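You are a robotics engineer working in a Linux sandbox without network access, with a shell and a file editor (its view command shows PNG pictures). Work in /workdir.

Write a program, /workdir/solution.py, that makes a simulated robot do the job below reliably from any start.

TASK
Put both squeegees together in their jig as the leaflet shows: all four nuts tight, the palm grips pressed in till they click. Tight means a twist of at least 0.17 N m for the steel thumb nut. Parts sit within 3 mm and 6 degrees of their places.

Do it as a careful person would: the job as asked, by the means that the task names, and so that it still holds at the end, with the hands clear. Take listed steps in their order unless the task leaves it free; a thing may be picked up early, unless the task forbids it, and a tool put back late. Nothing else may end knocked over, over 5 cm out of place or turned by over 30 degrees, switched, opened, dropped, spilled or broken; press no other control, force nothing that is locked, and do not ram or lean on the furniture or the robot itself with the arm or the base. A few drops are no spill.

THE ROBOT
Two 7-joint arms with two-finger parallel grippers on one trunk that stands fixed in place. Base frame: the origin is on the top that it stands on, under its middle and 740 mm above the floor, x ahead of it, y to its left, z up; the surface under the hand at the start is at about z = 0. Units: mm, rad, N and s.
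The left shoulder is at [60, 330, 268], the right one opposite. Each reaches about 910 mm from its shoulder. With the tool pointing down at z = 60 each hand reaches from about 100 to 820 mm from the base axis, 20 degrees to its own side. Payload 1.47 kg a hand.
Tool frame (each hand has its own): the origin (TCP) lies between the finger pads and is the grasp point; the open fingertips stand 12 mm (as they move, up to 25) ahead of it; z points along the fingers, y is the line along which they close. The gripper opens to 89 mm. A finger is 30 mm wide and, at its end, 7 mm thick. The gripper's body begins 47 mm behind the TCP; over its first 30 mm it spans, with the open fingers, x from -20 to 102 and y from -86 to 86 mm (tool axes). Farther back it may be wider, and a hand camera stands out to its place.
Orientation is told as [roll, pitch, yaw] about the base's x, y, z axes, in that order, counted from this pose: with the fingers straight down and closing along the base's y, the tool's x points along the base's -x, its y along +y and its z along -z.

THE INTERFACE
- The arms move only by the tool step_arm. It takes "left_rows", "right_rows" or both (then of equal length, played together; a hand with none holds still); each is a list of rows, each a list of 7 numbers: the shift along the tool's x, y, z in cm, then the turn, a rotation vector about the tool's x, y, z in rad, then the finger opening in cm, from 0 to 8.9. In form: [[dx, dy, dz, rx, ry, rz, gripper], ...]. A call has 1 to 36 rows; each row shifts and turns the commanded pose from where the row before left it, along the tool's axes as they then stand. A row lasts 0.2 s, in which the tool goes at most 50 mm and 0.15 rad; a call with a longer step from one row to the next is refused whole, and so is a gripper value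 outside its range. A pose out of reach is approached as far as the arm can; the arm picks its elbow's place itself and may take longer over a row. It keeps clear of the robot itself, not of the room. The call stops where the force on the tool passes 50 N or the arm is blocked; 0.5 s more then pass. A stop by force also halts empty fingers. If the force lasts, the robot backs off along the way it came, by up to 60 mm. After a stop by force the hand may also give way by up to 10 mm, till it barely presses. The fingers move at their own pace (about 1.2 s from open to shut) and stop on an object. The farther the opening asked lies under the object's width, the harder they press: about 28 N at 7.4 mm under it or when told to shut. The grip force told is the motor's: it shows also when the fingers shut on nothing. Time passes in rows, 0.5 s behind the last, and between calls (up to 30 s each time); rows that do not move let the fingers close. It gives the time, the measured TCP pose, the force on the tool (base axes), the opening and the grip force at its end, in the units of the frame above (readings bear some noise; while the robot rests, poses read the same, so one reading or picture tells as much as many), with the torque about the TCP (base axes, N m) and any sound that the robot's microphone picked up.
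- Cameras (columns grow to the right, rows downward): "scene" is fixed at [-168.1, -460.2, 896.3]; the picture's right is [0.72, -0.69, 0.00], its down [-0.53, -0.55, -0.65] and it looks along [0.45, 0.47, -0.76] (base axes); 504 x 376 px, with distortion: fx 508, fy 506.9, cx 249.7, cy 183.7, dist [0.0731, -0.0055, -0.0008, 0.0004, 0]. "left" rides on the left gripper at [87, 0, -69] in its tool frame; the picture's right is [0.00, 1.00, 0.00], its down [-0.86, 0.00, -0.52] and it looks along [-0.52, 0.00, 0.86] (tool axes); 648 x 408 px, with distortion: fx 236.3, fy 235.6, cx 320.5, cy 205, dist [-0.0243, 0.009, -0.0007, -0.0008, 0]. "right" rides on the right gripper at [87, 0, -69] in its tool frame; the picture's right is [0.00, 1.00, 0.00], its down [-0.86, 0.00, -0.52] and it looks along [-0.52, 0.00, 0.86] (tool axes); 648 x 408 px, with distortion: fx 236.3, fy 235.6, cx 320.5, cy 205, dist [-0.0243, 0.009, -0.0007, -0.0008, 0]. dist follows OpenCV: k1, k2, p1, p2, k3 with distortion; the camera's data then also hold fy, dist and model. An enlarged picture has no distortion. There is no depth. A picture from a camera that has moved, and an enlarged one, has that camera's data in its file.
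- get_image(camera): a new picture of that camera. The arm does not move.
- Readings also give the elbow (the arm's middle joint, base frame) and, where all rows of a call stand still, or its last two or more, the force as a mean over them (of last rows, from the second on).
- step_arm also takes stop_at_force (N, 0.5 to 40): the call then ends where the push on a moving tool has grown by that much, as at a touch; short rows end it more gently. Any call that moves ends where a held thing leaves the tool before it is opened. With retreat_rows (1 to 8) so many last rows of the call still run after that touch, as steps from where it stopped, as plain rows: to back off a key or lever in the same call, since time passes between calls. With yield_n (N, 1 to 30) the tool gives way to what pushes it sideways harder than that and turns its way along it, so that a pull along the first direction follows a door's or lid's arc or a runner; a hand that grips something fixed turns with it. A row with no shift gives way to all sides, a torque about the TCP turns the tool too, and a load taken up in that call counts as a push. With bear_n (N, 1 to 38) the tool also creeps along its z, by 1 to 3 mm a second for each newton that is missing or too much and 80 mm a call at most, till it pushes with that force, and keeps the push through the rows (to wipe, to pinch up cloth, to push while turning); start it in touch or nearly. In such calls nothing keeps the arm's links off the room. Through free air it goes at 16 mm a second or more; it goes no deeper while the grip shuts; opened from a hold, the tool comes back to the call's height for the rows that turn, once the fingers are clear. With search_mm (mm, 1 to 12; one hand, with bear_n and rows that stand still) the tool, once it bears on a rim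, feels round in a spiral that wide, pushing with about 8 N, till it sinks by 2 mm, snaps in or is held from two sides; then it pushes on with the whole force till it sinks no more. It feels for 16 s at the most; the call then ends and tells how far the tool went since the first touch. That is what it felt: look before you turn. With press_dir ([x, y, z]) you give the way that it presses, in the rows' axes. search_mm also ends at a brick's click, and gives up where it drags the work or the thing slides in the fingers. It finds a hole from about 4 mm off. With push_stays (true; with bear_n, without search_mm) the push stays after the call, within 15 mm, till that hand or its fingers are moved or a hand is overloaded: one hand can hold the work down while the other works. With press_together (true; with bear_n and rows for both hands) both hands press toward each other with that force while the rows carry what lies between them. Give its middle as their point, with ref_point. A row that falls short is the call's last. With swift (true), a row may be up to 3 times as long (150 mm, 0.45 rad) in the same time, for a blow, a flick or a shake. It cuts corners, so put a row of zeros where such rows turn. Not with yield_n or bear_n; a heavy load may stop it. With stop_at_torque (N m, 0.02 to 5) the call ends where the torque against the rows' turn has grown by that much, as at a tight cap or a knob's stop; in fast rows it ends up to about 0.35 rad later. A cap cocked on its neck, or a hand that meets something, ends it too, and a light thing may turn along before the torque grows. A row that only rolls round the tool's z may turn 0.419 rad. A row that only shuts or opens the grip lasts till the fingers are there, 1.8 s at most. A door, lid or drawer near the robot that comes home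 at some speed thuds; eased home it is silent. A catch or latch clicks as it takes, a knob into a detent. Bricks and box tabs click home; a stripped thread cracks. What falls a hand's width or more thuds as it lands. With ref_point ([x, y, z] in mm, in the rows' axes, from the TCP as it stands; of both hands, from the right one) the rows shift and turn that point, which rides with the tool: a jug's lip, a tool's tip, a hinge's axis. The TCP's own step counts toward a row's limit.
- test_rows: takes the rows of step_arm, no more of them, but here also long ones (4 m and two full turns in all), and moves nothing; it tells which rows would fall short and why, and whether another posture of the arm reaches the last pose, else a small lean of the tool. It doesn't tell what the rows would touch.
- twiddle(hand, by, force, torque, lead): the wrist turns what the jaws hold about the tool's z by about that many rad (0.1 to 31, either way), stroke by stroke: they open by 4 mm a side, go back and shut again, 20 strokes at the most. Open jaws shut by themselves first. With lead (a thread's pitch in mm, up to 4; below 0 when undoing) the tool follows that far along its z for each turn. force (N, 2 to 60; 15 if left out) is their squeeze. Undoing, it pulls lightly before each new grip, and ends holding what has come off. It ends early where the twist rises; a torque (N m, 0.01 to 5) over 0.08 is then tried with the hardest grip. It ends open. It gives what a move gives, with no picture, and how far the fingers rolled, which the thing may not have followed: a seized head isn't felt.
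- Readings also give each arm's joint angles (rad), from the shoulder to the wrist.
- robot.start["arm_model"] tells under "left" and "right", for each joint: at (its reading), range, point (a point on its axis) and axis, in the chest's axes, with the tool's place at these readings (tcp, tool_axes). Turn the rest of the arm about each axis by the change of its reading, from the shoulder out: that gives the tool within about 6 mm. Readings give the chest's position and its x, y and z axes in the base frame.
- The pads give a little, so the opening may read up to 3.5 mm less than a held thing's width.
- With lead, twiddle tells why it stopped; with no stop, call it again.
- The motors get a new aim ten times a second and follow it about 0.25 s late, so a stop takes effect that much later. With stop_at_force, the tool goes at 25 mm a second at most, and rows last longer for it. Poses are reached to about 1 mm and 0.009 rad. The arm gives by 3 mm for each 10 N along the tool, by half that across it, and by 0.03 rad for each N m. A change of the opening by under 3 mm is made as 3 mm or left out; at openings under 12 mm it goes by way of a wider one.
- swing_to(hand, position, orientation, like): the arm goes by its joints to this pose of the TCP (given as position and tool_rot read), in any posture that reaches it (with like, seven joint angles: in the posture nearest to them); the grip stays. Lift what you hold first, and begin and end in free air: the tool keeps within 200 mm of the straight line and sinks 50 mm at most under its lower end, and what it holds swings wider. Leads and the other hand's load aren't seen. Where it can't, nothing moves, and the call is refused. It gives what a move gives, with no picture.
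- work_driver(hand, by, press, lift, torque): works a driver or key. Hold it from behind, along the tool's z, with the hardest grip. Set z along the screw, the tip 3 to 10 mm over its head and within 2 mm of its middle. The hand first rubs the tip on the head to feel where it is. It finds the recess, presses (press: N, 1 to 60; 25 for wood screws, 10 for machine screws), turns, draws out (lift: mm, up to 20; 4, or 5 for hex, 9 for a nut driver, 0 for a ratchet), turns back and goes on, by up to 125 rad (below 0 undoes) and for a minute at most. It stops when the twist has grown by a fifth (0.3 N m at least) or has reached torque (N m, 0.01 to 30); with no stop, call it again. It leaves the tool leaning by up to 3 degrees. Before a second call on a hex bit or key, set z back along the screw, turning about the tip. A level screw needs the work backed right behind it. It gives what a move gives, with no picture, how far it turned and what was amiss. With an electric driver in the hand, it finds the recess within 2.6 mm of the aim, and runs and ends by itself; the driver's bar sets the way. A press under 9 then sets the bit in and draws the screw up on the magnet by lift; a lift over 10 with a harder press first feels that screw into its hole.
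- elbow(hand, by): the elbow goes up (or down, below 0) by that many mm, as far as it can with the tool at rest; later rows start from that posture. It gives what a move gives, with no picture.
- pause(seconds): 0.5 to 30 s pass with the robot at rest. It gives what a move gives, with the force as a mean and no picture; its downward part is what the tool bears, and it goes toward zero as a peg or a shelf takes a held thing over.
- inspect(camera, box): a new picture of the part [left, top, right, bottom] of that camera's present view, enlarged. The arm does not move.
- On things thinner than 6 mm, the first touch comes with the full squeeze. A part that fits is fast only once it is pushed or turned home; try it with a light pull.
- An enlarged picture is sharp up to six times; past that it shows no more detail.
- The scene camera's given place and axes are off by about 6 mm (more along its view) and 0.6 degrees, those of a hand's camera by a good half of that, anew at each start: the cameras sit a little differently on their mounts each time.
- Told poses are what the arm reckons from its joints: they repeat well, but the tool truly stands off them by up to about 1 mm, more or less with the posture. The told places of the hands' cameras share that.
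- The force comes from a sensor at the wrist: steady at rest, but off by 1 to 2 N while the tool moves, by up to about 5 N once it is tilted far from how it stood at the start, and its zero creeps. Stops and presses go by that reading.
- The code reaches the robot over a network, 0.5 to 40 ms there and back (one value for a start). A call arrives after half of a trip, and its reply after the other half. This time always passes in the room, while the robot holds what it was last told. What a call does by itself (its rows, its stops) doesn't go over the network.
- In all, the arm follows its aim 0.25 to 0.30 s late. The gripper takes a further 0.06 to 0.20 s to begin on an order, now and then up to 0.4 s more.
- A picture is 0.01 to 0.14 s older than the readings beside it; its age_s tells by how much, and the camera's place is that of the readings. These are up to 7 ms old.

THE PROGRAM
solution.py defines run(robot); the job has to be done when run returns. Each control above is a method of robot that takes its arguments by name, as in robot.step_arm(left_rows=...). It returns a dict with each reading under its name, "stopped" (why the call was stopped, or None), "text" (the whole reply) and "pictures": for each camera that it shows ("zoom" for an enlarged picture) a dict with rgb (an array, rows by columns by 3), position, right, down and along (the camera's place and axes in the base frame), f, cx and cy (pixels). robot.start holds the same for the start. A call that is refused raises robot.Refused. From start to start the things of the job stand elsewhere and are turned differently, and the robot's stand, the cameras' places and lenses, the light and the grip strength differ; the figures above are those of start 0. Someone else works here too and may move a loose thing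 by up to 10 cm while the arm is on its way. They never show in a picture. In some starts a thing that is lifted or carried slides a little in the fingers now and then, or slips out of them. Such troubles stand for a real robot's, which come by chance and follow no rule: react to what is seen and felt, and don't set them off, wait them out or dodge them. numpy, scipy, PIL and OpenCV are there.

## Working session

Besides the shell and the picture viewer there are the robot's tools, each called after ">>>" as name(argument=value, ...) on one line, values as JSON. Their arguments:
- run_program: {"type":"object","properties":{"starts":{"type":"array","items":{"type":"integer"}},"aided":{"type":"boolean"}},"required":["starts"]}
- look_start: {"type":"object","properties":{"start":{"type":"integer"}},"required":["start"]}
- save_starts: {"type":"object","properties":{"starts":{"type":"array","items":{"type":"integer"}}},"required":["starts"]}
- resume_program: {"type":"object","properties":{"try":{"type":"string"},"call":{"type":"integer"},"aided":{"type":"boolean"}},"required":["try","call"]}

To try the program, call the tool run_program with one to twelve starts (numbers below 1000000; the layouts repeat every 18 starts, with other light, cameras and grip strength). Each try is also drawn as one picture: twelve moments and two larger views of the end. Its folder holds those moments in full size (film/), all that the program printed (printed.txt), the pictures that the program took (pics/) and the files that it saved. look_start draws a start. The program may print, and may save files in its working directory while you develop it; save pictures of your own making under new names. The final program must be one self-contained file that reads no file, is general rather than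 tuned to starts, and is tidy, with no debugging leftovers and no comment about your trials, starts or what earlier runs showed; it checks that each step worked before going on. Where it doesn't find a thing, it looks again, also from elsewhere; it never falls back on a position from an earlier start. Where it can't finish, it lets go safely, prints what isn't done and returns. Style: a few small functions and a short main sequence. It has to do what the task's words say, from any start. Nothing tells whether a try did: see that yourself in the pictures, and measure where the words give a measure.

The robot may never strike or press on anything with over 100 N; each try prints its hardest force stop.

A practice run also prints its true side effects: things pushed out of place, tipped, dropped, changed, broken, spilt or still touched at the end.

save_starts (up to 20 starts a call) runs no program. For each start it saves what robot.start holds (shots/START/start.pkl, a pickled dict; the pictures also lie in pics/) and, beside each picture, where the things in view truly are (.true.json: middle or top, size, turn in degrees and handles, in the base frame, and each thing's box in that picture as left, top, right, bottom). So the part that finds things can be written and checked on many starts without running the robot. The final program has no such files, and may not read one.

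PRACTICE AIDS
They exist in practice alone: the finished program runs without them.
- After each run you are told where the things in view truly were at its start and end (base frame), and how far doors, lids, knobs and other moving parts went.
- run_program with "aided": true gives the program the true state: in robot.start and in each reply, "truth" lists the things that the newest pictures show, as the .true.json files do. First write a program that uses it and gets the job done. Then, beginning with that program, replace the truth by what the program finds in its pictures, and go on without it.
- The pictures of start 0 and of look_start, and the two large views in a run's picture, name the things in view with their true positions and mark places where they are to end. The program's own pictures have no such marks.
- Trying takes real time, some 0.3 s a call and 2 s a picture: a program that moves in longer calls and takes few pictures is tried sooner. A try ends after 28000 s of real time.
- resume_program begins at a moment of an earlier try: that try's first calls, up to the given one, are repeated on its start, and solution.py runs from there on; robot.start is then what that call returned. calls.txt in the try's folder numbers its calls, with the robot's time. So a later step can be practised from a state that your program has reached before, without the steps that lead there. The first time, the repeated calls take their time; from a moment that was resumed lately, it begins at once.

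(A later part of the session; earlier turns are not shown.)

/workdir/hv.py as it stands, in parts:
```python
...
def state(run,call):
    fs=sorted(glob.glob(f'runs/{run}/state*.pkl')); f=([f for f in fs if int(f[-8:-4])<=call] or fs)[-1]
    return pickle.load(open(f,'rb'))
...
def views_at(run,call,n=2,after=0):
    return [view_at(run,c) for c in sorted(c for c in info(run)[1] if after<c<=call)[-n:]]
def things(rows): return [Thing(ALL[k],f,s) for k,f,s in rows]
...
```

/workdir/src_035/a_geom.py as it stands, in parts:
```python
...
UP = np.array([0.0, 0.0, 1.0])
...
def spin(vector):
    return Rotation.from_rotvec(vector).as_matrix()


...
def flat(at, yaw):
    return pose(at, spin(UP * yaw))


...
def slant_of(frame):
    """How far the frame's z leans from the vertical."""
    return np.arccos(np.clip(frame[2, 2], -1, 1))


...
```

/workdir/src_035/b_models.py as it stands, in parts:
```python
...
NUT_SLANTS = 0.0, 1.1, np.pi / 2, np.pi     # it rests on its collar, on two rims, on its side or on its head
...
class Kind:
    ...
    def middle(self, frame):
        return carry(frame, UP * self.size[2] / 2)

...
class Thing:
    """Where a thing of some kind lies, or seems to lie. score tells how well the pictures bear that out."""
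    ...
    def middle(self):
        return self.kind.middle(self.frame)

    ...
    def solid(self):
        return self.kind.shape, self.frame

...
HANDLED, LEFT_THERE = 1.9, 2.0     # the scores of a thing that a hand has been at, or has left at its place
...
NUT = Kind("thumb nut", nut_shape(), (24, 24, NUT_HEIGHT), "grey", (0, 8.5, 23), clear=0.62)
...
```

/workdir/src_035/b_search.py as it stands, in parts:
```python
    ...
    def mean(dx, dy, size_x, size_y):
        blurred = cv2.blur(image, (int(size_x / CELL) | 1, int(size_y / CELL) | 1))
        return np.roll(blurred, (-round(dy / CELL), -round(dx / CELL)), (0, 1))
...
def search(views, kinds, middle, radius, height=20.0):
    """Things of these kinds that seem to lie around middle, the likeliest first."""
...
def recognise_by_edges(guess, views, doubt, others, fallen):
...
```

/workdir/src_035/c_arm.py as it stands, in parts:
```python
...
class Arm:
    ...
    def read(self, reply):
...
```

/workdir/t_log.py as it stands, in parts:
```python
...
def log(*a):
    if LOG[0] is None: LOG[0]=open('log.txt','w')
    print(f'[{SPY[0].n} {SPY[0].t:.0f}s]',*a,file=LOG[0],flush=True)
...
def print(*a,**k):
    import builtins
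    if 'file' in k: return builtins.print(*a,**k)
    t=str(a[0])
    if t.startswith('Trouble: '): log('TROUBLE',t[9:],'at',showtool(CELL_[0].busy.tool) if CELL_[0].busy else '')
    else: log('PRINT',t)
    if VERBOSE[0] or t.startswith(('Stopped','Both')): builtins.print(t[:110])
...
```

```bash
cd /workdir && cat src/b_models.py && sed -n 1,255p src/b_vision.py
```

```text
# ---------------------------------------------------------------- the things of the job
# Each thing's frame lies in the middle of its underside, x along it, y towards its back.

LENGTHS = {"short": 140, "long": 200}
POCKET_Y = {"short": -53.2, "long": 68.8}
JIG_TOP, LIP, BLOCK, RIM, STUD_TIP = 18.0, 7.0, 22.0, 25.8, 34.0
STUD_Y, SOCKET_Y = -23.5, 17.1
ON_STICKS = 15.0        # the height at which the rubbers are laid out
RIB_PITCH = 7.4         # on a palm grip's top
NUT_HEIGHT = 18.0
NUT_SLANTS = 0.0, 1.1, np.pi / 2, np.pi     # it rests on its collar, on two rims, on its side or on its head


def stud_xs(length):
    return -0.3 * length, 0.3 * length


def holder_shape(length):
    shape = Shape().box((-length / 2, -7.5, 0), (length / 2, 37.5, BLOCK), rounding=3)
    shape.box((-length / 2, -37.5, 0), (length / 2, -4, LIP), rounding=1)
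    shape.box((-43.5, SOCKET_Y - 16.5, BLOCK), (43.5, SOCKET_Y + 16.5, RIM), weight=0.6, foot=0.3)
    mouth = [(40.4 * x, SOCKET_Y + 13.4 * y, RIM) for x, y in ((-1, -1), (1, -1), (1, 1), (-1, 1))]
    for k in range(4):
        shape.line(mouth[k - 1], mouth[k], UP, UP, weight=0.6)
    for x in stud_xs(length):
        shape.drum(x, STUD_Y, LIP, STUD_TIP - 1.5, 2.9, weight=0.6)
        shape.ring(x, STUD_Y, STUD_TIP, 2.0, hollow=True, weight=0.6, count=10)
    return shape


def plate_shape(length, width, height, hole_y):
    shape = Shape().box((-length / 2, -width / 2, 0), (length / 2, width / 2, height))
    for x in stud_xs(length):
        shape.ring(x, hole_y, height, 3.3, hollow=True, weight=2)
    return shape


def jig_shape():
    shape = Shape().box((-115, -125, 0), (115, 125, JIG_TOP), rounding=0.8, pitch=6, foot=0.2)
    for size, y in POCKET_Y.items():
        x = LENGTHS[size] / 2 + 0.75
        for front in (y - 43.5, y + 38.25):
            shape.box((-x - 5.25, front, JIG_TOP), (x + 5.25, front + 5.25, JIG_TOP + 5), weight=0.3, pitch=5, foot=1)
        for left in (-x - 5.25, x):     # only the end walls tell which way round the jig stands
            shape.box((left, y - 38.25, JIG_TOP), (left + 5.25, y + 38.25, JIG_TOP + 5), weight=1.5, pitch=4, foot=1)
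    return shape


def nut_shape():
    shape = Shape().drum(0, 0, 6, NUT_HEIGHT, 11.5).drum(0, 0, 0, 6, 8.4)
    for z, radius, facing, count in ((NUT_HEIGHT, 11.3, 1, 48), (6, 11.3, -1, 48), (0, 8.2, -1, 32)):
        shape.ring(0, 0, z, radius, facing, count=count, weight=1 if facing > 0 else 0.6)
    for angle in np.arange(12) * np.pi / 6:
        out = spin(UP * angle)[0]
        shape.line(11.5 * out + 7 * UP, 11.5 * out + 17 * UP, out, out, weight=0.5, pitch=2)
    shape.ring(0, 0, NUT_HEIGHT, 3.3, hollow=True, weight=2, count=24)
    return shape.ring(0, 0, 0, 3.3, facing=-1, hollow=True, weight=2, count=24)


def grip_shape():
    shape = Shape().box((-40, -13, 0), (40, 13, 16), rounding=1.2, pitch=2)
    for rib, side in itertools.product(np.arange(-4.5, 5) * RIB_PITCH, (-1.4, 1.4)):
        shape.line((rib + side, -10, 16.3), (rib + side, 10, 16.3), UP, UP, weight=0.25, pitch=4)
    return shape


class Kind:
    """A kind of thing. hold is where the fingertips take it: y, height, and its width there.
    clear is the least score at which it counts as recognised."""

    def __init__(self, name, shape, size, colour, hold=None, reversible=False, clear=0.55):
        self.name, self.shape, self.size, self.colour = name, shape, np.array(size, float), colour
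        self.hold, self.reversible, self.clear = hold, reversible, clear
        self.small = size[0] < 100
        self.core = np.mgrid[-0.46:0.46:12j, -0.35:0.35:3j, 0.25:0.25:1j].reshape(3, -1).T * size

    def middle(self, frame):
        return carry(frame, UP * self.size[2] / 2)

    def corners(self, frame, margin=0.0):
        low = self.size * [-0.5, -0.5, 0] - margin
        return carry(frame, list(itertools.product(*zip(low, low + self.size + 2 * margin))))


class Thing:
    """Where a thing of some kind lies, or seems to lie. score tells how well the pictures bear that out."""

    def __init__(self, kind, frame, score=1.0):
        self.kind, self.frame, self.score = kind, frame, score

    def middle(self):
        return self.kind.middle(self.frame)

    def corners(self, margin=0.0):
        return self.kind.corners(self.frame, margin)

    def solid(self):
        return self.kind.shape, self.frame

    def covers(self, other):
        """Whether the other's middle lies within this one's outline."""
        off = (other.middle() - self.middle()) @ self.frame[:3, :3]
        return (np.abs(off) < self.kind.size / 2 + [4, 4, 25]).all()


HANDLED, LEFT_THERE = 1.9, 2.0     # the scores of a thing that a hand has been at, or has left at its place

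LEAFLET = Kind("leaflet", Shape().box((-218, -8, -20), (218, 200, 305), weight=0, pitch=999), (420, 30, 0), "grey")
LEAFLET_FACE = pose([0, -15, 0], spin([-0.46, 0, 0]))       # it leans back from the strip that is seen of its foot
JIG = Kind("jig", jig_shape(), (230, 250, 23), "blue", clear=0.45)
NUT = Kind("thumb nut", nut_shape(), (24, 24, NUT_HEIGHT), "grey", (0, 8.5, 23), clear=0.62)
PALM_GRIP = Kind("palm grip", grip_shape(), (80, 26, 16), "grey", (0, 7.5, 26), reversible=True, clear=0.38)
HOLDERS = {size: Kind(f"{size} holder", holder_shape(length), (length, 75, STUD_TIP), "grey", (15, 8.5, 45))
           for size, length in LENGTHS.items()}
RUBBERS = {size: Kind(f"{colour} rubber", plate_shape(LENGTHS[size], 48, 9, 9), (LENGTHS[size], 48, 9), colour,
                      (0, 2.0, 48))
           for size, colour in (("short", "orange"), ("long", "green"))}
STRIPS = {size: Kind(f"{size} clamp strip", plate_shape(length, 26, 8, 0), (length, 26, 8), "grey", (0, 2.0, 26),
                     reversible=True)
          for size, length in LENGTHS.items()}
PLATES = [*RUBBERS.values(), *STRIPS.values()]      # alike on both faces
KINDS = [JIG, *HOLDERS.values(), *PLATES, PALM_GRIP, NUT]


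# ---------------------------------------------------------------- shapes

class Shape:
    """Points along the edges of a thing, made up of boxes and upright cylinders."""

    def __init__(self):
        self.edges = np.zeros((0, 14))    # point, tangent, the two faces' normals, rounding, weight
        self.boxes = np.zeros((0, 2, 3))
        self.drums = []

    def add(self, points, tangent, face_a, face_b, rounding=0.0, weight=1.0):
        columns = [np.broadcast_to(v, points.shape) for v in (points, tangent, face_a, face_b)]
        extra = np.broadcast_to([rounding, weight], (len(points), 2))
        self.edges = np.vstack([self.edges, np.hstack(columns + [extra])])
        return self

    def line(self, start, end, face_a, face_b, rounding=0.0, weight=1.0, pitch=3.0):
        start, end = np.array(start, float), np.array(end, float)
        length = np.linalg.norm(end - start)
        count = max(1, int(length / pitch))
        shares = (np.arange(count)[:, None] + 0.5) / count
        return self.add(start + shares * (end - start), (end - start) / length, face_a, face_b, rounding, weight)

    def box(self, low, high, rounding=0.0, weight=1.0, pitch=3.0, foot=0.5):
        self.boxes = np.vstack([self.boxes, [[np.add(low, 0.3 * rounding), np.subtract(high, 0.3 * rounding)]]])
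        core = np.array([np.add(low, rounding), np.subtract(high, rounding)])
        for along, i, j in itertools.product(range(3), (0, 1), (0, 1)):
            a, b = [k for k in range(3) if k != along]
            ends = core.copy()
            ends[:, a], ends[:, b] = core[i, a], core[j, b]
            faces = np.eye(3)[a] * (2 * i - 1), np.eye(3)[b] * (2 * j - 1)
            self.line(*ends, *faces, rounding, weight * (foot if faces[1][2] < 0 else 1), pitch)
        return self

    def ring(self, x, y, z, radius, facing=1, hollow=False, weight=1.0, count=16):
        angle = np.arange(count) * 2 * np.pi / count
        out = np.stack([np.cos(angle), np.sin(angle), 0 * angle], 1)
        side = UP * facing if hollow else out
        return self.add([x, y, z] + radius * out, np.cross(UP, out), UP * facing, side, 0, weight)

    def drum(self, x, y, low, high, radius, weight=1.0):
        self.drums.append((x, y, low, high, radius, weight))
        return self

    def seen_from(self, eye):
        """Points, tangents and weights of the edges that show from eye."""
        point, tangent, face_a, face_b = (self.edges[:, k:k + 3] for k in (0, 3, 6, 9))
        rounding, weight = self.edges[:, 12], self.edges[:, 13]
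        ray = unit(eye - point)
        front_a, front_b = (ray * face_a).sum(1) > 0, (ray * face_b).sum(1) > 0
        shown = np.where(rounding > 0, front_a != front_b, front_a | front_b) & (weight > 0)
        out = unit(np.cross(tangent, ray))
        out *= np.sign((out * (face_a + face_b)).sum(1))[:, None]
        found = [np.hstack([point + out * rounding[:, None], tangent, weight[:, None]])[shown]]
        for x, y, low, high, radius, weight in self.drums:
            side = unit(np.cross(UP, eye - [x, y, 0])) * radius
            found += [[[*([x, y, z] + sign * side), *UP, weight]]
                      for z in np.arange(low + 0.75, high, 1.5) for sign in (-1, 1)]
        found = np.vstack(found)
        found = found[~self.hides(found[:, :3], eye, -0.3)]
        return found[:, :3], found[:, 3:6], found[:, 6]

    def hides(self, points, eye, margin):
        """Which of the points lie behind or within this shape, grown by margin."""
        ray = eye - points
        ray = np.where(np.abs(ray) < 1e-9, 1e-9, ray)
        ends = (self.boxes[None] + [[-margin], [margin]] - points[:, None, None]) / ray[:, None, None]
        enter, leave = ends.min(2).max(2), ends.max(2).min(2)
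        hidden = ((leave > np.maximum(enter, 0)) & (enter < 1)).any(1)
        for x, y, low, high, radius, _ in self.drums:
            ends = (np.array([low - margin, high + margin]) - points[:, 2:]) / ray[:, 2:]
            enter, leave = np.maximum(ends.min(1), 0), ends.max(1)
            off = points[:, :2] - [x, y]
            nearest = np.clip(-(off * ray[:, :2]).sum(1) / (ray[:, :2] ** 2).sum(1), enter, leave)
            gap = np.linalg.norm(off + nearest[:, None] * ray[:, :2], axis=1)
            hidden |= (leave > enter) & (gap < radius + margin)
        return hidden

    def distance(self, points):
        """How far each of the points lies outside of this shape."""
        drums = [[(x - r, y - r, low), (x + r, y + r, high)] for x, y, low, high, r, _ in self.drums]
        low, high = np.array([*self.boxes, *drums]).transpose(1, 0, 2)
        outside = np.maximum(np.maximum(low - points[:, None], points[:, None] - high), 0)
        return np.linalg.norm(outside, axis=2).min(1)


def finger_shape(opening):
    shape, tip = Shape(), tip_reach(opening)
    for sign in (-1, 1):
        for depth, start, end in ((7.5, tip, -50), (17, tip - 18, -50), (34, tip - 42, -70)):
            near, far = sorted((sign * opening / 2, sign * (opening / 2 + depth)))
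            shape.box((-15, near, end), (15, far, start), weight=0, pitch=99)
    return shape.box((-20, -86, -120), (36, 86, -44), weight=0, pitch=99)


# ---------------------------------------------------------------- fitting shapes to pictures

def camera_frame(picture):
    axes = np.array([picture["right"], picture["down"], picture["along"]]).T
    return pose(picture["position"], Rotation.from_matrix(axes).as_matrix())


class View:
    """A picture, the pose of its camera, and the things (shape, pose) that block the sight."""

    def __init__(self, picture, camera, screens):
        self.rgb = picture["rgb"]
        self.f, self.middle = picture["f"], np.array([picture["cx"], picture["cy"]])
        self.camera, self.screens = camera, screens
        self.tones = cv2.GaussianBlur(self.rgb.astype(np.float32) + 20, (0, 0), 1.0)

    def project(self, points):
        local = carry(inv(self.camera), points)
        return local[..., :2] / np.maximum(local[..., 2:], 1) * self.f + self.middle

    def shows(self, points, others=()):
        pixel = self.project(points)
        shown = ((pixel > 3) & (pixel < np.array(self.rgb.shape[1::-1]) - 4)).all(1)
        for shape, frame in [*self.screens, *others]:
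            shown &= ~shape.hides(carry(inv(frame), points), carry(inv(frame), self.camera[:3, 3]), 1.0)
        return shown

    def sample(self, image, pixels):
        return cv2.remap(image, pixels.astype(np.float32), None, cv2.INTER_LINEAR, borderMode=cv2.BORDER_REPLICATE)


STEPS = 20


def edge_profiles(shape, frame, view, span, others):
    """For each shown edge point: its place, the direction across it, and how edge-like the
    picture is at offsets from -span to span (mm) in that direction."""
    eye = view.camera[:3, 3]
    points, tangents, weights = shape.seen_from(carry(inv(frame), eye))
    points, tangents = carry(frame, points), tangents @ frame[:3, :3].T
    across = np.cross(tangents, unit(points - eye))
    keep = view.shows(points, others) & (np.linalg.norm(across, axis=1) > 0.3)
    points, tangents, weights, across = points[keep], tangents[keep], weights[keep], unit(across[keep])
    if len(points) == 0:
        return points, across, weights, np.zeros((0, 2 * STEPS + 1))
    pixel = view.project(points)
    along, normal = view.project(points + tangents) - pixel, view.project(points + across) - pixel
    scale = np.linalg.norm(normal, axis=1)[:, None, None]
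    centres = pixel[:, None] + np.linspace(-span, span, 2 * STEPS + 1)[:, None] * normal[:, None]
    half = normal[:, None] / scale * np.maximum(1.0, scale * span / STEPS * 0.7)
    change = sum(view.sample(view.tones, centres + k * along[:, None] + half)
                 - view.sample(view.tones, centres + k * along[:, None] - half) for k in (-0.6, -0.2, 0.2, 0.6)) / 4
    change /= view.sample(view.tones, centres).mean(1, keepdims=True)
    grey = change.mean(2)
    strength = np.sqrt(grey ** 2 + 4 * ((change - grey[..., None]) ** 2).mean(2))
    return points, across, weights, strength


def gather(shape, frame, views, span, others):
    """Edge profiles of all views, with how each point moves across its edge as the pose changes."""
    found = [edge_profiles(shape, frame, view, span, others) for view in views]
    points, across, weights, strength = (np.concatenate(column) for column in zip(*found))
    slopes = np.hstack([across, np.cross(points - frame[:3, 3], across)])
    owner = np.concatenate([np.full(len(item[0]), k) for k, item in enumerate(found)])
    return points, slopes, weights, strength, owner


def crests(strength, span, width):
    """The offset of the edge that each point is drawn to, and how clear that edge is (0 to 1)."""
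    offsets = np.linspace(-span, span, 2 * STEPS + 1)
    before, here, after = strength[:, :-2], strength[:, 1:-1], strength[:, 2:]
    clear = clearness(strength)[:, 1:-1] * (here >= before) * (here > after)
    best = (clear * np.sqrt(here) / (1 + (offsets[1:-1] / width) ** 2)).argmax(1)
    before, here, after, clear = (v[np.arange(len(best)), best] for v in (before, here, after, clear))
    fine = 0.5 * (before - after) / np.minimum(before - 2 * here + after, -1e-9)
    return offsets[best + 1] + np.clip(fine, -1, 1) * span / STEPS, clear


def clearness(strength):
    floor = 0.012 + 2 * np.percentile(strength, 25)
    return strength ** 2 / (strength ** 2 + floor ** 2)


def slide(shape, frame, views, reach, moves, others):
    """The best of a grid of mixes of three moves, none of which shifts an edge by more than reach (mm)."""
    points, slopes, weights, strength, _ = gather(shape, frame, views, 2 * reach, others)
    if len(points) < 8:
        return frame
    moves = moves * np.minimum(1, reach / (np.abs(slopes @ moves).max(0) + 1e-9))
    grid = np.array(list(itertools.product(np.linspace(-1, 1, 13), repeat=3)))
    index = np.clip(np.rint(slopes @ moves @ grid.T / (2 * reach) * STEPS) + STEPS, 0, 2 * STEPS).astype(int)
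    merit = clearness(strength) + np.sqrt(strength / np.maximum(strength.max(1, keepdims=True), 0.05))
    total = weights @ np.take_along_axis(merit, index, 1) * (1 - 0.005 * (grid ** 2).sum(1))
    return nudged(frame, moves @ grid[total.argmax()])


def fit(shape, frame, views, reach, play, others=(), axes=np.eye(3)):
    """Fits a shape to the edges in the views, from a pose that is within reach (mm) of the true one.
    play is the doubt about that pose along and about the axes (mm, rad). Returns the pose and the
    share of its edges that were found."""
    prior, moves = frame, np.kron(np.eye(2), axes) * play
    loose = np.array(play) > [1, 1, 1, 0.04, 0.04, 0.04]
    searches = [free for free in ([0, 1, 5], [0, 1, 2], [2, 3, 4]) if loose[free].all()] or [[0, 2, 4]]
    while reach > 1.5:
        for free in searches:
            frame = slide(shape, frame, views, reach, 2 * moves[:, free], others)
        reach /= 2
    stiffness = inv(moves @ moves.T)
    pixel = np.mean([np.linalg.norm(frame[:3, 3] - view.camera[:3, 3]) / view.f for view in views])
    score = 0.0
    for width in (2.0, 1.5, 1.0, 0.7, 0.5, 0.4, 0.3, 0.3):
        width = max(width, 0.8 * pixel)
        points, slopes, weights, strength, _ = gather(shape, frame, views, 2 * width + 1, others)
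        if len(points) < 8:
            return frame, 0.0
        offset, clear = crests(strength, 2 * width + 1, width)
        trust = weights * clear / (1 + (offset / width) ** 2) ** 2 / (4 * width) ** 2
        pull = slopes.T @ (trust * offset) - stiffness @ pose_change(prior, frame)
        frame = nudged(frame, np.linalg.solve((slopes.T * trust) @ slopes + stiffness, pull))
        score = np.average(clear / (1 + (offset / (2 * width)) ** 4), weights=weights)
    return frame, score


def lying_play(height, tilt):
    """The play of a thing that lies somewhere, with this doubt about its height and its tilt."""
    return 30, 30, height, tilt, tilt, 0.2


def calibrate(shape, frame, views, doubt):
    """How the camera truly sits on its mount, from several views of one level box whose height is known
    within doubt (mm). Returns that error, the box's pose, and the share of its edges that were found."""
    corners, told = np.array(list(itertools.product(*shape.boxes[0].T))), [view.camera for view in views]
    fits = [fit(shape, frame, [view], 12, lying_play(6, 0.01))[0] for view in views]
    seen = [carry(inv(view.camera) @ found, corners) for view, found in zip(views, fits)]

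    def unpack(x):
        return pose(x[:3], spin(x[3:6] / 100)), nudged(frame, np.r_[x[6:9], 0, 0, x[9] / 100])

    def misses(x):
        error, place = unpack(x)
        return np.r_[np.ravel([carry(camera @ error, points) - carry(place, corners)
                               for camera, points in zip(told, seen)]), 2 * x[3:6], 0.2 * x[:3], x[8] / doubt]

    error, frame = unpack(least_squares(misses, np.zeros(10), loss="soft_l1").x)
    stiffness = 4 * np.diag(np.array([4, 4, 4, 0.012, 0.012, 0.012, *lying_play(doubt, 2e-5)]) ** -2)
    for width in (2, 1.5, 1, 0.7, 0.5, 0.4, 0.3, 0.3):
        for view, camera in zip(views, told):
            view.camera = camera @ error
        points, slopes, weights, strength, owner = gather(shape, frame, views, 2 * width + 1, ())
        offset, clear = crests(strength, 2 * width + 1, width)
        cameras, across = np.array([view.camera for view in views])[owner], slopes[:, :3]
        moves = across, np.cross(points - cameras[:, :3, 3], across)
        slopes = np.hstack([-np.einsum("ni,nij->nj", move, cameras[:, :3, :3]) for move in moves] + [slopes])
        trust = weights * clear / (1 + (offset / width) ** 2) ** 2
        pull = slopes.T @ (trust * offset) - stiffness @ np.r_[error[:3, 3], turn_of(error), np.zeros(6)]
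        step = np.linalg.solve((slopes.T * trust) @ slopes + stiffness, pull)
        error, frame = error @ pose(step[:3], spin(step[3:6])), nudged(frame, step[6:])
    return error, frame, np.average(clear / (1 + (offset / 0.8) ** 4), weights=weights)
```

```bash
cd /workdir && cat dev.py | head -20; cat > n4.py <<'E'
import os,sys; os.environ['OMP_NUM_THREADS']='1'
from hv import *
import time
def tell(t): return f"{t.middle().round(1)} slant {np.degrees(slant_of(t.frame)):.0f} sc {t.score:.2f}" if t else None
run='035_start731'
for c,at,doubt in ((566,[295,-79,60],22),(566,[295,-79,60],34),(566,[309,-99,53],22),(658,[295,-79,60],22),(749,[295,-78,51],22),(749,[295,-78,51],34),(571,[295,-79,60],108),(754,[295,-79,60],108)):
    st=state(run,c); others=[t.solid() for t in things(st['assembly'])+things(st['leaflet'])]
    vs=views_at(run,c); g=Thing(NUT,flat(np.array(at)-[0,0,9],0),2.0); t0=time.time()
    f=recognise_by_edges(g,vs,doubt,others,True)
    print(c,at,doubt,[v.call for v in vs],round(time.time()-t0,1),[tell(t) for t in f],flush=True)
E
python n4.py
```

```text
import pickle,glob
for f in ('a_geom','b_vision','b_models','b_search','c_arm','d_cell','e_plan','f_main'): exec(open(f'/workdir/src/{f}.py').read())
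np.set_printoptions(precision=2,suppress=True,linewidth=170)
def mkview(e,err=np.eye(4)):
    tool=camera_frame(e['pic'])@inv(e['mount'])
    return View(e['pic'],e['tool']@e['mount']@err,[(finger_shape(e['width']),tool)])
def overlay(view,items,scale=1):
    im=cv2.resize(view.rgb[:,:,::-1].copy(),None,fx=scale,fy=scale,interpolation=cv2.INTER_CUBIC)
    for shape,frame in items:
        p,t,w=shape.seen_from(carry(inv(frame),view.camera[:3,3])); p=carry(frame,p); ok=view.shows(p)
        for u,v in (view.project(p[ok])+0.5)*scale-0.5: cv2.circle(im,(int(u*16),int(v*16)),12,(0,0,255),-1,cv2.LINE_AA,4)
    return im
def montage(ims,cols,name='v/m1.png'):
    H=max(i.shape[0] for i in ims); W=max(i.shape[1] for i in ims); M=np.zeros(((len(ims)+cols-1)//cols*H,cols*W,3),np.uint8)
    for k,i in enumerate(ims): M[k//cols*H:k//cols*H+i.shape[0],k%cols*W:k%cols*W+i.shape[1]]=i
    cv2.imwrite(name,M)
def true_frame(t):
    return flat([*t['centre'][:2],t['foot_top_z'][0]],np.radians(t['yaw']))
def show(T):
    l,y=lean_and_yaw(T[:3,:3]); return f"{T[:3,3]} yaw {np.degrees(y):.2f} lean {np.degrees(l[:2])}"
566 [295, -79, 60] 22 [564, 566] 3.9 ['[284.5 -85.2  75.2] slant 63 sc 0.36', '[ 308.3 -101.7   50.6] slant 90 sc 0.51', '[ 309.3 -102.4   54.3] slant 63 sc 0.43', '[ 309.8 -101.4   56. ] slant 90 sc 0.56', '[295.  -78.8  58.4] slant 0 sc 0.10']
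566 [295, -79, 60] 34 [564, 566] 7.5 ['[ 308.4 -107.7   54.9] slant 63 sc 0.46', '[284.5 -85.2  75.2] slant 63 sc 0.36', '[ 308.3 -107.6   55. ] slant 63 sc 0.46', '[ 309.1 -101.5   54.4] slant 90 sc 0.53', '[295.  -78.8  58.4] slant 0 sc 0.10']
566 [309, -99, 53] 22 [564, 566] 3.6 ['[308.3 -99.3  53. ] slant 99 sc 0.71', '[ 315.2 -102.8   71.2] slant 90 sc 0.50', '[ 308.6 -110.6   59.9] slant 63 sc 0.45', '[309.3 -99.4  53.6] slant 79 sc 0.53', '[309.7 -99.3  52.7] slant 0 sc 0.33']
658 [295, -79, 60] 22 [656, 658] 3.3 ['[284.5 -74.   63.4] slant 63 sc 0.30', '[315.1 -84.8  72.1] slant 101 sc 0.39', '[ 314.4 -100.2   51.6] slant 74 sc 0.50', '[314.9 -88.8  71.4] slant 102 sc 0.49', '[294.7 -79.4  59.5] slant 0 sc 0.11']
749 [295, -78, 51] 22 [747, 749] 3.3 ['[310.1 -97.4  59.5] slant 54 sc 0.48', '[ 311.6 -102.4   46.3] slant 74 sc 0.43', '[297.1 -67.4  63.7] slant 63 sc 0.40', '[311.5 -97.7  57.9] slant 53 sc 0.49', '[295.2 -78.2  52. ] slant 0 sc 0.10']
749 [295, -78, 51] 34 [747, 749] 5.5 ['[287.2 -45.2  74. ] slant 53 sc 0.40', '[310.1 -97.4  59.5] slant 54 sc 0.48', '[311.5 -97.7  57.9] slant 53 sc 0.49', '[311.6 -97.7  57.9] slant 53 sc 0.48', '[295.2 -78.2  52. ] slant 0 sc 0.10']
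571 [295, -79, 60] 108 [569, 571] 38.4 ['[ 388.2 -139.4   55.9] slant 80 sc 0.45', '[ 388.1 -100.3   52.9] slant 90 sc 0.51', '[258.2 -12.1  69.9] slant 63 sc 0.47', '[278.7 -12.6  71.1] slant 63 sc 0.45', '[294.3 -79.3  60.1] slant 0 sc 0.20']
754 [295, -79, 60] 108 [752, 754] 43.9 ['[226.1  29.2  54.9] slant 63 sc 0.53', '[227.4  27.8  57.5] slant 63 sc 0.53', '[405.1  -8.9  70.4] slant 90 sc 0.55', '[ 365.4 -122.4   37.4] slant 81 sc 0.42', '[295.3 -78.2  60.2] slant 0 sc 0.19']
```

```bash
cd /workdir && cat > n5.py <<'E'
import os,sys; os.environ['OMP_NUM_THREADS']='1'
from hv import *
import hv,dev,time
def tell(t): return f"{t.middle().round(1)} slant {np.degrees(slant_of(t.frame)):.0f} sc {t.score:.2f}" if t else None
run='035_start731'
old=dev.likely_turns
def more(guess,fallen):
    return [[spin(UP * k * np.pi / 12) @ spin([0, slant, 0]) for slant in (*NUT_SLANTS,0.55,1.9,2.4) for k in range(24 if np.sin(slant) > 0.1 else 1)]]
if sys.argv[1]=='1': dev.likely_turns=more
for c,at in ((566,[295,-79,60]),(658,[295,-79,60]),(749,[295,-78,51])):
    st=state(run,c); others=[t.solid() for t in things(st['assembly'])+things(st['leaflet'])]
    vs=views_at(run,c); g=Thing(NUT,flat(np.array(at)-[0,0,9],0),2.0); t0=time.time(); out=[]
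    for k in range(3):
        t=max(recognise_by_edges(g,vs,22,others,True),key=lambda t:t.score); out.append(tell(t)); g=Thing(NUT,t.frame,HANDLED)
    print(sys.argv[1],c,round(time.time()-t0,1),out,flush=True)
E
python n5.py 0 & python n5.py 1; wait; grep -h "examine thumb nut" runs/029_*/log.txt runs/023_*/log.txt runs/026_*/log.txt runs/035_*/log.txt | grep -E "\] (1.9|2.0) " | grep -c None;  grep -h "examine thumb nut" runs/029_*/log.txt runs/023_*/log.txt runs/026_*/log.txt runs/035_*/log.txt | grep -E "\] (1.9|2.0) " | grep -vc None
```

```text
0 566 12.2 ['[ 309.8 -101.4   56. ] slant 90 sc 0.56', '[308.3 -99.3  53. ] slant 99 sc 0.70', '[ 315.2 -102.5   70.4] slant 90 sc 0.52']
1 566 19.1 ['[308.3 -99.3  53.1] slant 99 sc 0.71', '[308.3 -99.3  53. ] slant 99 sc 0.71', '[308.2 -99.5  52.6] slant 99 sc 0.69']
0 658 12.1 ['[ 314.4 -100.2   51.6] slant 74 sc 0.50', '[308.8 -99.6  53. ] slant 103 sc 0.74', '[309.1 -99.8  54.3] slant 103 sc 0.75']
0 749 11.8 ['[311.5 -97.7  57.9] slant 53 sc 0.49', '[309.6 -99.2  53.5] slant 103 sc 0.80', '[309.6 -99.   53.7] slant 104 sc 0.83']
1 658 19.1 ['[308.6 -99.8  54.1] slant 107 sc 0.70', '[308.8 -99.4  53. ] slant 103 sc 0.77', '[309.1 -99.6  54. ] slant 103 sc 0.75']
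1 749 18.6 ['[309.6 -99.3  54. ] slant 102 sc 0.78', '[309.7 -99.   53.9] slant 102 sc 0.77', '[309.6 -99.2  53.4] slant 102 sc 0.77']
76
195
```

```bash
cd /workdir && cat > ns2.py <<'E'
import glob,re
import numpy as np
np.set_printoptions(precision=1,suppress=True)
vec=lambda s:np.array(s.split(),float)
A=[];B=[]
for f in sorted(glob.glob('runs/0[23]*/log.txt')):
    L=open(f).read().split('\n'); kind=None
    for i,l in enumerate(L):
        if 'FIND' in l: kind=l.split('FIND ')[1]
        if kind=='thumb nut' and 'sight ' in l and 'load sc' in l:
            blk=[]
            for m in L[i+1:i+20]:
                if 'sight ' in m or 'FIND' in m: break
                blk.append(m)
            d=[vec(re.search(r'pressed by \[([^\]]*)\]',m)[1]) for m in blk if 'pressed by' in m]
            t=[vec(re.search(r'twisted \[([^\]]*)\]',m)[1]) for m in blk if 'twisted' in m]
            if len(t)>2:
                T=np.sum(t,0)[:2]
                (A if d else B).append((np.linalg.norm(T),np.linalg.norm(T+d[0][:2]),np.linalg.norm(T+d[0][:2]/2)) if d else np.linalg.norm(T))
A=np.array(A); print('searched',len(A),'post-search err',A[:,0].mean(),A[:,0].max(),'seat err',A[:,1].mean(),A[:,1].max(),'mid',A[:,2].mean(),A[:,2].max()); print('plain',len(B),np.mean(B),np.max(B))
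E
python ns2.py; cat src/a_geom.py | sed -n 1,97p
```

```text
searched 22 post-search err 1.2786893817665204 2.209072203437452 seat err 1.515985082795826 3.417601498127013 mid 1.1033980050630574 2.191460700081113
plain 109 0.8475047343932759 2.9427877939124323
import itertools
from collections import defaultdict, namedtuple

import cv2
import numpy as np
from numpy.lib.stride_tricks import sliding_window_view
from scipy.optimize import least_squares
from scipy.spatial.transform import Rotation

UP = np.array([0.0, 0.0, 1.0])
FINGERS_DOWN = np.diag([-1.0, 1.0, -1.0])


# ---------------------------------------------------------------- poses (4 x 4, mm)

def spin(vector):
    return Rotation.from_rotvec(vector).as_matrix()


def turn_of(matrix):
    return Rotation.from_matrix(matrix[:3, :3]).as_rotvec()


def pose(at=(0, 0, 0), axes=None):
    frame = np.eye(4)
    frame[:3, 3] = at
    if axes is not None:
        frame[:3, :3] = axes
    return frame


def flat(at, yaw):
    return pose(at, spin(UP * yaw))


def inv(frame):
    return np.linalg.inv(frame)


def carry(frame, points):
    return np.asarray(points, float) @ frame[:3, :3].T + frame[:3, 3]


def shifted(frame, by):
    return pose(by) @ frame


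def at_height(frame, z):
    return shifted(frame, UP * (z - frame[2, 3]))


def nudged(frame, step):
    """The frame shifted by step[:3] and turned about its own origin by step[3:]."""
    return pose(frame[:3, 3] + step[:3], spin(step[3:]) @ frame[:3, :3])


def pose_change(start, end):
    return np.r_[end[:3, 3] - start[:3, 3], turn_of(end @ inv(start))]


def path(poses, step, turn):
    """The poses, with so many between them that none is over step (mm) and turn (rad) from the last."""
    found = [poses[0]]
    for here, goal in zip(poses, poses[1:]):
        change = pose_change(here, goal)
        count = max(1, int(np.ceil(max(np.linalg.norm(change[:3]) / step, np.linalg.norm(change[3:]) / turn))))
        found += [nudged(here, change * k / count) for k in range(1, count + 1)]
    return found


def unit(vectors):
    return vectors / np.maximum(np.linalg.norm(vectors, axis=-1, keepdims=True), 1e-9)


def wrap(angle):
    return (angle + np.pi) % (2 * np.pi) - np.pi


def slant_of(frame):
    """How far the frame's z leans from the vertical."""
    return np.arccos(np.clip(frame[2, 2], -1, 1))


def heading(frame):
    """Where the frame's x points, seen from above."""
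    return np.arctan2(frame[1, 0], frame[0, 0])


def lean_and_yaw(axes):
    """Splits axes into a turn about the vertical, followed by a lean (a rotation vector)."""
    lean = unit(np.cross(UP, axes[:3, 2])) * slant_of(axes)
    return lean, heading(spin(-lean) @ axes[:3, :3])


def tool_pose(at, yaw, pitch=0.0):
    """Fingers down, camera looking towards yaw; a pitch above 0 raises the camera's side."""
    return pose(at, spin(UP * yaw) @ spin([0, pitch, 0]) @ FINGERS_DOWN)
```

```bash
cd /workdir && for d in runs/035_* runs/026_*; do echo "$d: $(grep -m1 'examine jig' $d/log.txt | sed 's/.*-> //' | cut -c1-70) | $(grep 'check' $d/log.txt | sed -E 's/.*check (True|False) \[ *[^ ]+ +[^ ]+ +([^]]*)\].*/\2/' | tr '\n' ' ')"; done; sed -n 1,45p runs/035_start735/log.txt | grep -v elbow | cut -c1-190
```

```text
runs/035_start720: [370.9 -21.9  -0.7] y-90.2 sc 0.58  | -0.3 0.1 0.6 0.1 0.3 0.1 -0.3 -0.5 0.8 -0.3 
runs/035_start721: [370.5 181.   -0.4] y-89.8 sc 0.62  | 0.8 0.1 0.8 0.3 2.1 1.1 -0.3 0.  -0.4 0.2 
runs/035_start722: [ 370.  -119.1   -0. ] y-90.2 sc 0.61  | -0.7 -0.5 0.5 -0.2 0.2 0.4 -0.5 -0.1 1.1 0.5 
runs/035_start723: [ 371.1 -120.2   -0.5] y-89.8 sc 0.62  | 0.4 0.3 -0.4 0.  1.9 1.2 0.6 -0.1 -0.5 0.2 
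runs/035_start724: [370.5 -70.   -0.5] y-90.0 sc 0.59  | -1.2 0.2 2.  -0.4 0.5 0.2 -0.1 -0.3 1.5 0.8 
runs/035_start725: [ 369.  -120.7    0.3] y-90.0 sc 0.56  | -0.2 -0.2 0.1 0.5 0.3 -0.2 -0.4 -0.  -0.3 0.3 
runs/035_start726: [369.7 -20.   -0.5] y-90.2 sc 0.61  | 0.6 -0.  -0.  0.9 0.9 -0.2 0.1 0.3 -0.2 0.5 
runs/035_start727: [320.4 -69.8   0.1] y-90.2 sc 0.53  | 1.3 -1.  -1.1 2.6 -1.2 0.3 -1.2 -0.3 0.1 1.4 
runs/035_start728: [256.9 -75.2   1.4] y83.8 sc 0.54  | -0.6 0.  0.4 -0.9 0.1 0.2 -0.8 -0.1 -0.2 -0.2 
runs/035_start731: [ 371.1 -119.6   -0.5] y-90.1 sc 0.62  | -1.6 0.2 2.  -0.3 1.3 0.3 1.4 1.6 0.4 
runs/035_start733: [369.5 -19.8  -0.2] y-90.0 sc 0.57  | 0.4 0.1 0.2 0.8 -0.4 -0.4 0.2 0.1 0.7 -0.3 
runs/035_start735: [320.6 -70.1  -0.2] y-89.9 sc 0.53  | -2.4 0.  2.  -0.3 3.2 2.3 0.1 2.  2.1 -0.4 2.  -0.3 
runs/026_start541: [370.4 180.5  -0. ] y-89.9 sc 0.54  | 0.3 3.  1.8 -0.3 -1.3 0.1 -1.3 0.  -0.1 -0.7 
runs/026_start542: [ 370.8 -120.4    0.4] y-90.0 sc 0.55  | -1.2 0.1 1.3 
runs/026_start544: [370.3 -70.3  -0.5] y-90.2 sc 0.58  | -0.9 -0.2 1.  0.1 0.9 0.3 -0.2 1.  0.4 0.4 
runs/026_start547: [320.1 -70.8   0.1] y-90.0 sc 0.55  | -0.  -0.3 -0.  1.4 -0.8 0.2 0.3 -0.3 0.3 -0.  
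runs/026_start548: [257.6 -75.    0. ] y83.7 sc 0.56  | -0.1 0.4 0.5 -0.3 -0.3 0.  -0.5 0.4 0.5 -0.5 
runs/026_start549: [320.6 -70.1  -0.9] y-89.9 sc 0.59  | 0.2 0.3 0.  -0.3 0.2 0.5 0.2 0.6 -0.1 0.4 
runs/026_start550: [ 370.4 -120.3   -0.2] y-90.1 sc 0.60  | -0.1 -0.1 0.2 -0.2 -0.5 0.5 -0.2 0.  -0.1 -0.5 
runs/026_start553: [370.7 -20.    0.1] y-89.9 sc 0.56  | 0.2 -0.7 -0.7 1.1 0.5 0.2 -0.2 -0.7 -0.  
runs/026_start554: [368.9 -20.8  -0.2] y-89.7 sc 0.55  | 0.7 0.  0.8 0.6 0.7 1.4 0.1 -0.1 -0.  -0.4 
runs/026_start555: [321.1 -70.4  -0.8] y-89.6 sc 0.53  | 0.1 -0.3 0.4 -0.1 1.4 2.  0.2 0.1 0.4 -0.2 
runs/026_start556: [371.  280.6  -0.4] y-90.0 sc 0.63  | 0.7 0.5 -0.3 -0.2 0.8 1.2 -0.1 -0.1 -0.6 -0.1 
runs/026_start557: [289.2 -24.8   0.8] y0.3 sc 0.55  | -0.1 -0.3 0.  0.5 0.2 0.2 -0.3 -0.1 0.  -0.1 
[36 45s] survey ['[513.  -62.2   0. ] y-89.3 lean[-0.3 26.4]'] jig 0.83; short ho 0.75 0.42; long hol 0.82 0.39; orange r 0.88; green ru 0.90; short cl 0.92 0.63; long cla 0.91 0.38; palm gr
[57 83s] calib 6 [-1.8 -2.6  2.3]r[ 0.1 -0.1  0.1] [339.  224.9  15.1] y89.7 0.65
[57 83s] calib 6 [-0.1 -0.2  0.1]r[-0.1  0.   0.1] [339.  224.8  15. ] y89.6 0.65
[79 113s] calib 6 [-2.8  1.9  3.3]r[-0.  -0.2 -0. ] [ 338.8 -364.8   15. ] y90.1 0.52
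[79 113s] calib 6 [-0.1  0.2  0.1]r[0.1 0.  0. ] [ 338.8 -364.8   15. ] y90.0 0.52
[108 146s] survey ['[511.  -58.2   0. ] y-89.3 lean[-0.3 26.4]'] jig 0.87; short ho 0.79 0.43; long hol 0.86 0.39; orange r 0.89; green ru 0.97; short cl 0.98 0.56; long cla 0.96 0.39; palm 
[108 146s] FIND jig
[113 159s] examine jig [318. -68.  18.] 0.87 right -> [320.6 -70.1  -0.2] y-89.9 sc 0.53 
[113 159s] FIND long holder
[120 192s] examine long holder [438. 226.  24.] 0.86 left -> [437.3 225.2   7.7] y-90.4 sc 0.77 
[122 192s]  plan left open 59 cost 0.0+0.4+0.2 from [452.3 225.1  39.7] y89.6 to [404.4 -70.   54.8] y90.1 seat calls 2
[126 199s]   last look [0.6 0.2 0. ]r[ 0.   0.  -0.3] sc 0.77
[130 207s]   picked: w 45.2 hold off [-0.2  0.  -0.5]r[-0.3  0.1  0.1]
[134 210s]    in hand [-0.1 -0.   4.9] [ 0.  -0.8  0.1] 0.86 SLID
[137 212s]   sight [-1.4 -0.2  0.1]r[-0.   0.  -0.2] sc 0.7 load sc 0.86
[142 219s]    lowered True over goal 3.7 part vs seat [1.1 0.1 0.7]r[-0.2  0.4 -0.1]
[150 228s]   check True [-0.7 -0.  -2.4]r[-0.3  0.7 -0.2] sc 0.71 
[150 228s] FIND short holder
[157 238s] examine short holder [ 450. -410.   24.] 0.79 right -> [ 448.3 -409.2    8.5] y-108.5 sc 0.74 
[159 238s]  plan right open 59 cost 0.0+0.5+0.1 from [ 462.5 -413.9   40.5] y-108.5 to [282.1 -68.7  54.9] y-90.1 seat calls 2
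[163 245s]   last look [ 0.2 -0.  -0.1]r[ 0.   0.  -0.1] sc 0.67
[167 253s]   picked: w 44.8 hold off [0.6 0.  1.1]r[-0.1  0.2  0. ]
[175 261s]   sight [ 1.5 -0.  -0.1]r[-0.   0.   0.1] sc 0.65 load sc 0.8
[180 267s]    lowered True over goal 3.6 part vs seat [-0.2  0.7  0.6]r[ 0.  -0.1 -0.1]
[188 275s]   check True [-0.4  0.6  0. ]r[-0.3 -0.2 -0.1] sc 0.72 
[188 275s] FIND green rubber
[193 281s] examine green rubber [ 340. -366.   18.] 0.97 right -> [ 339.4 -364.8   15.7] y-90.0 sc 0.74 
[195 281s]  plan right open 62 cost 0.0+0.9+0.2 from [ 339.4 -364.8   40.8] y-90.0 to [356.7 -68.2  74.6] y-90.3 seat calls 2
[199 287s]   last look [-0.  -0.3 -0.1]r[-0.  0.  0.] sc 0.74
[203 296s]   picked: w 48.0 hold off [-0.1 -0.1 -0.4]r[-0.1 -0.  -0. ]
[210 301s]   sight [ 1.5 -0.5  0.1]r[ 0.  -0.  -0.2] sc 0.59 load sc 0.78
[218 311s]    lowered True over goal 32.5 part vs seat [-0.5 -0.4 29.5]r[-0.1  0.1 -0. ]
[219 319s]      ~ step_arm {'bear_n': 10, 'search_mm': 4} | the right went: [0.3, -2.6, -13.8] / stopped in row 5 (right hand): SANK
[219 319s]    pressed by [  0.7  -2.4 -14.4] part vs seat [ 1.6  1.  15.1]r[ 1.5  0.6 -0.1]
[226 330s]    lowered True over goal 5.3 z 58.3
[227 333s]      ~ step_arm {'bear_n': 10} | 
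[227 333s]    pressed by [ 0.1  0.1 -0.2] z 58.1
[228 334s]    push 2.1 clicks [False, False]
[233 339s]   check True [1.1 1.1 2. ]r[ 0.1 -0.2  0.3] sc 0.63 
[233 339s] FIND orange rubber
```

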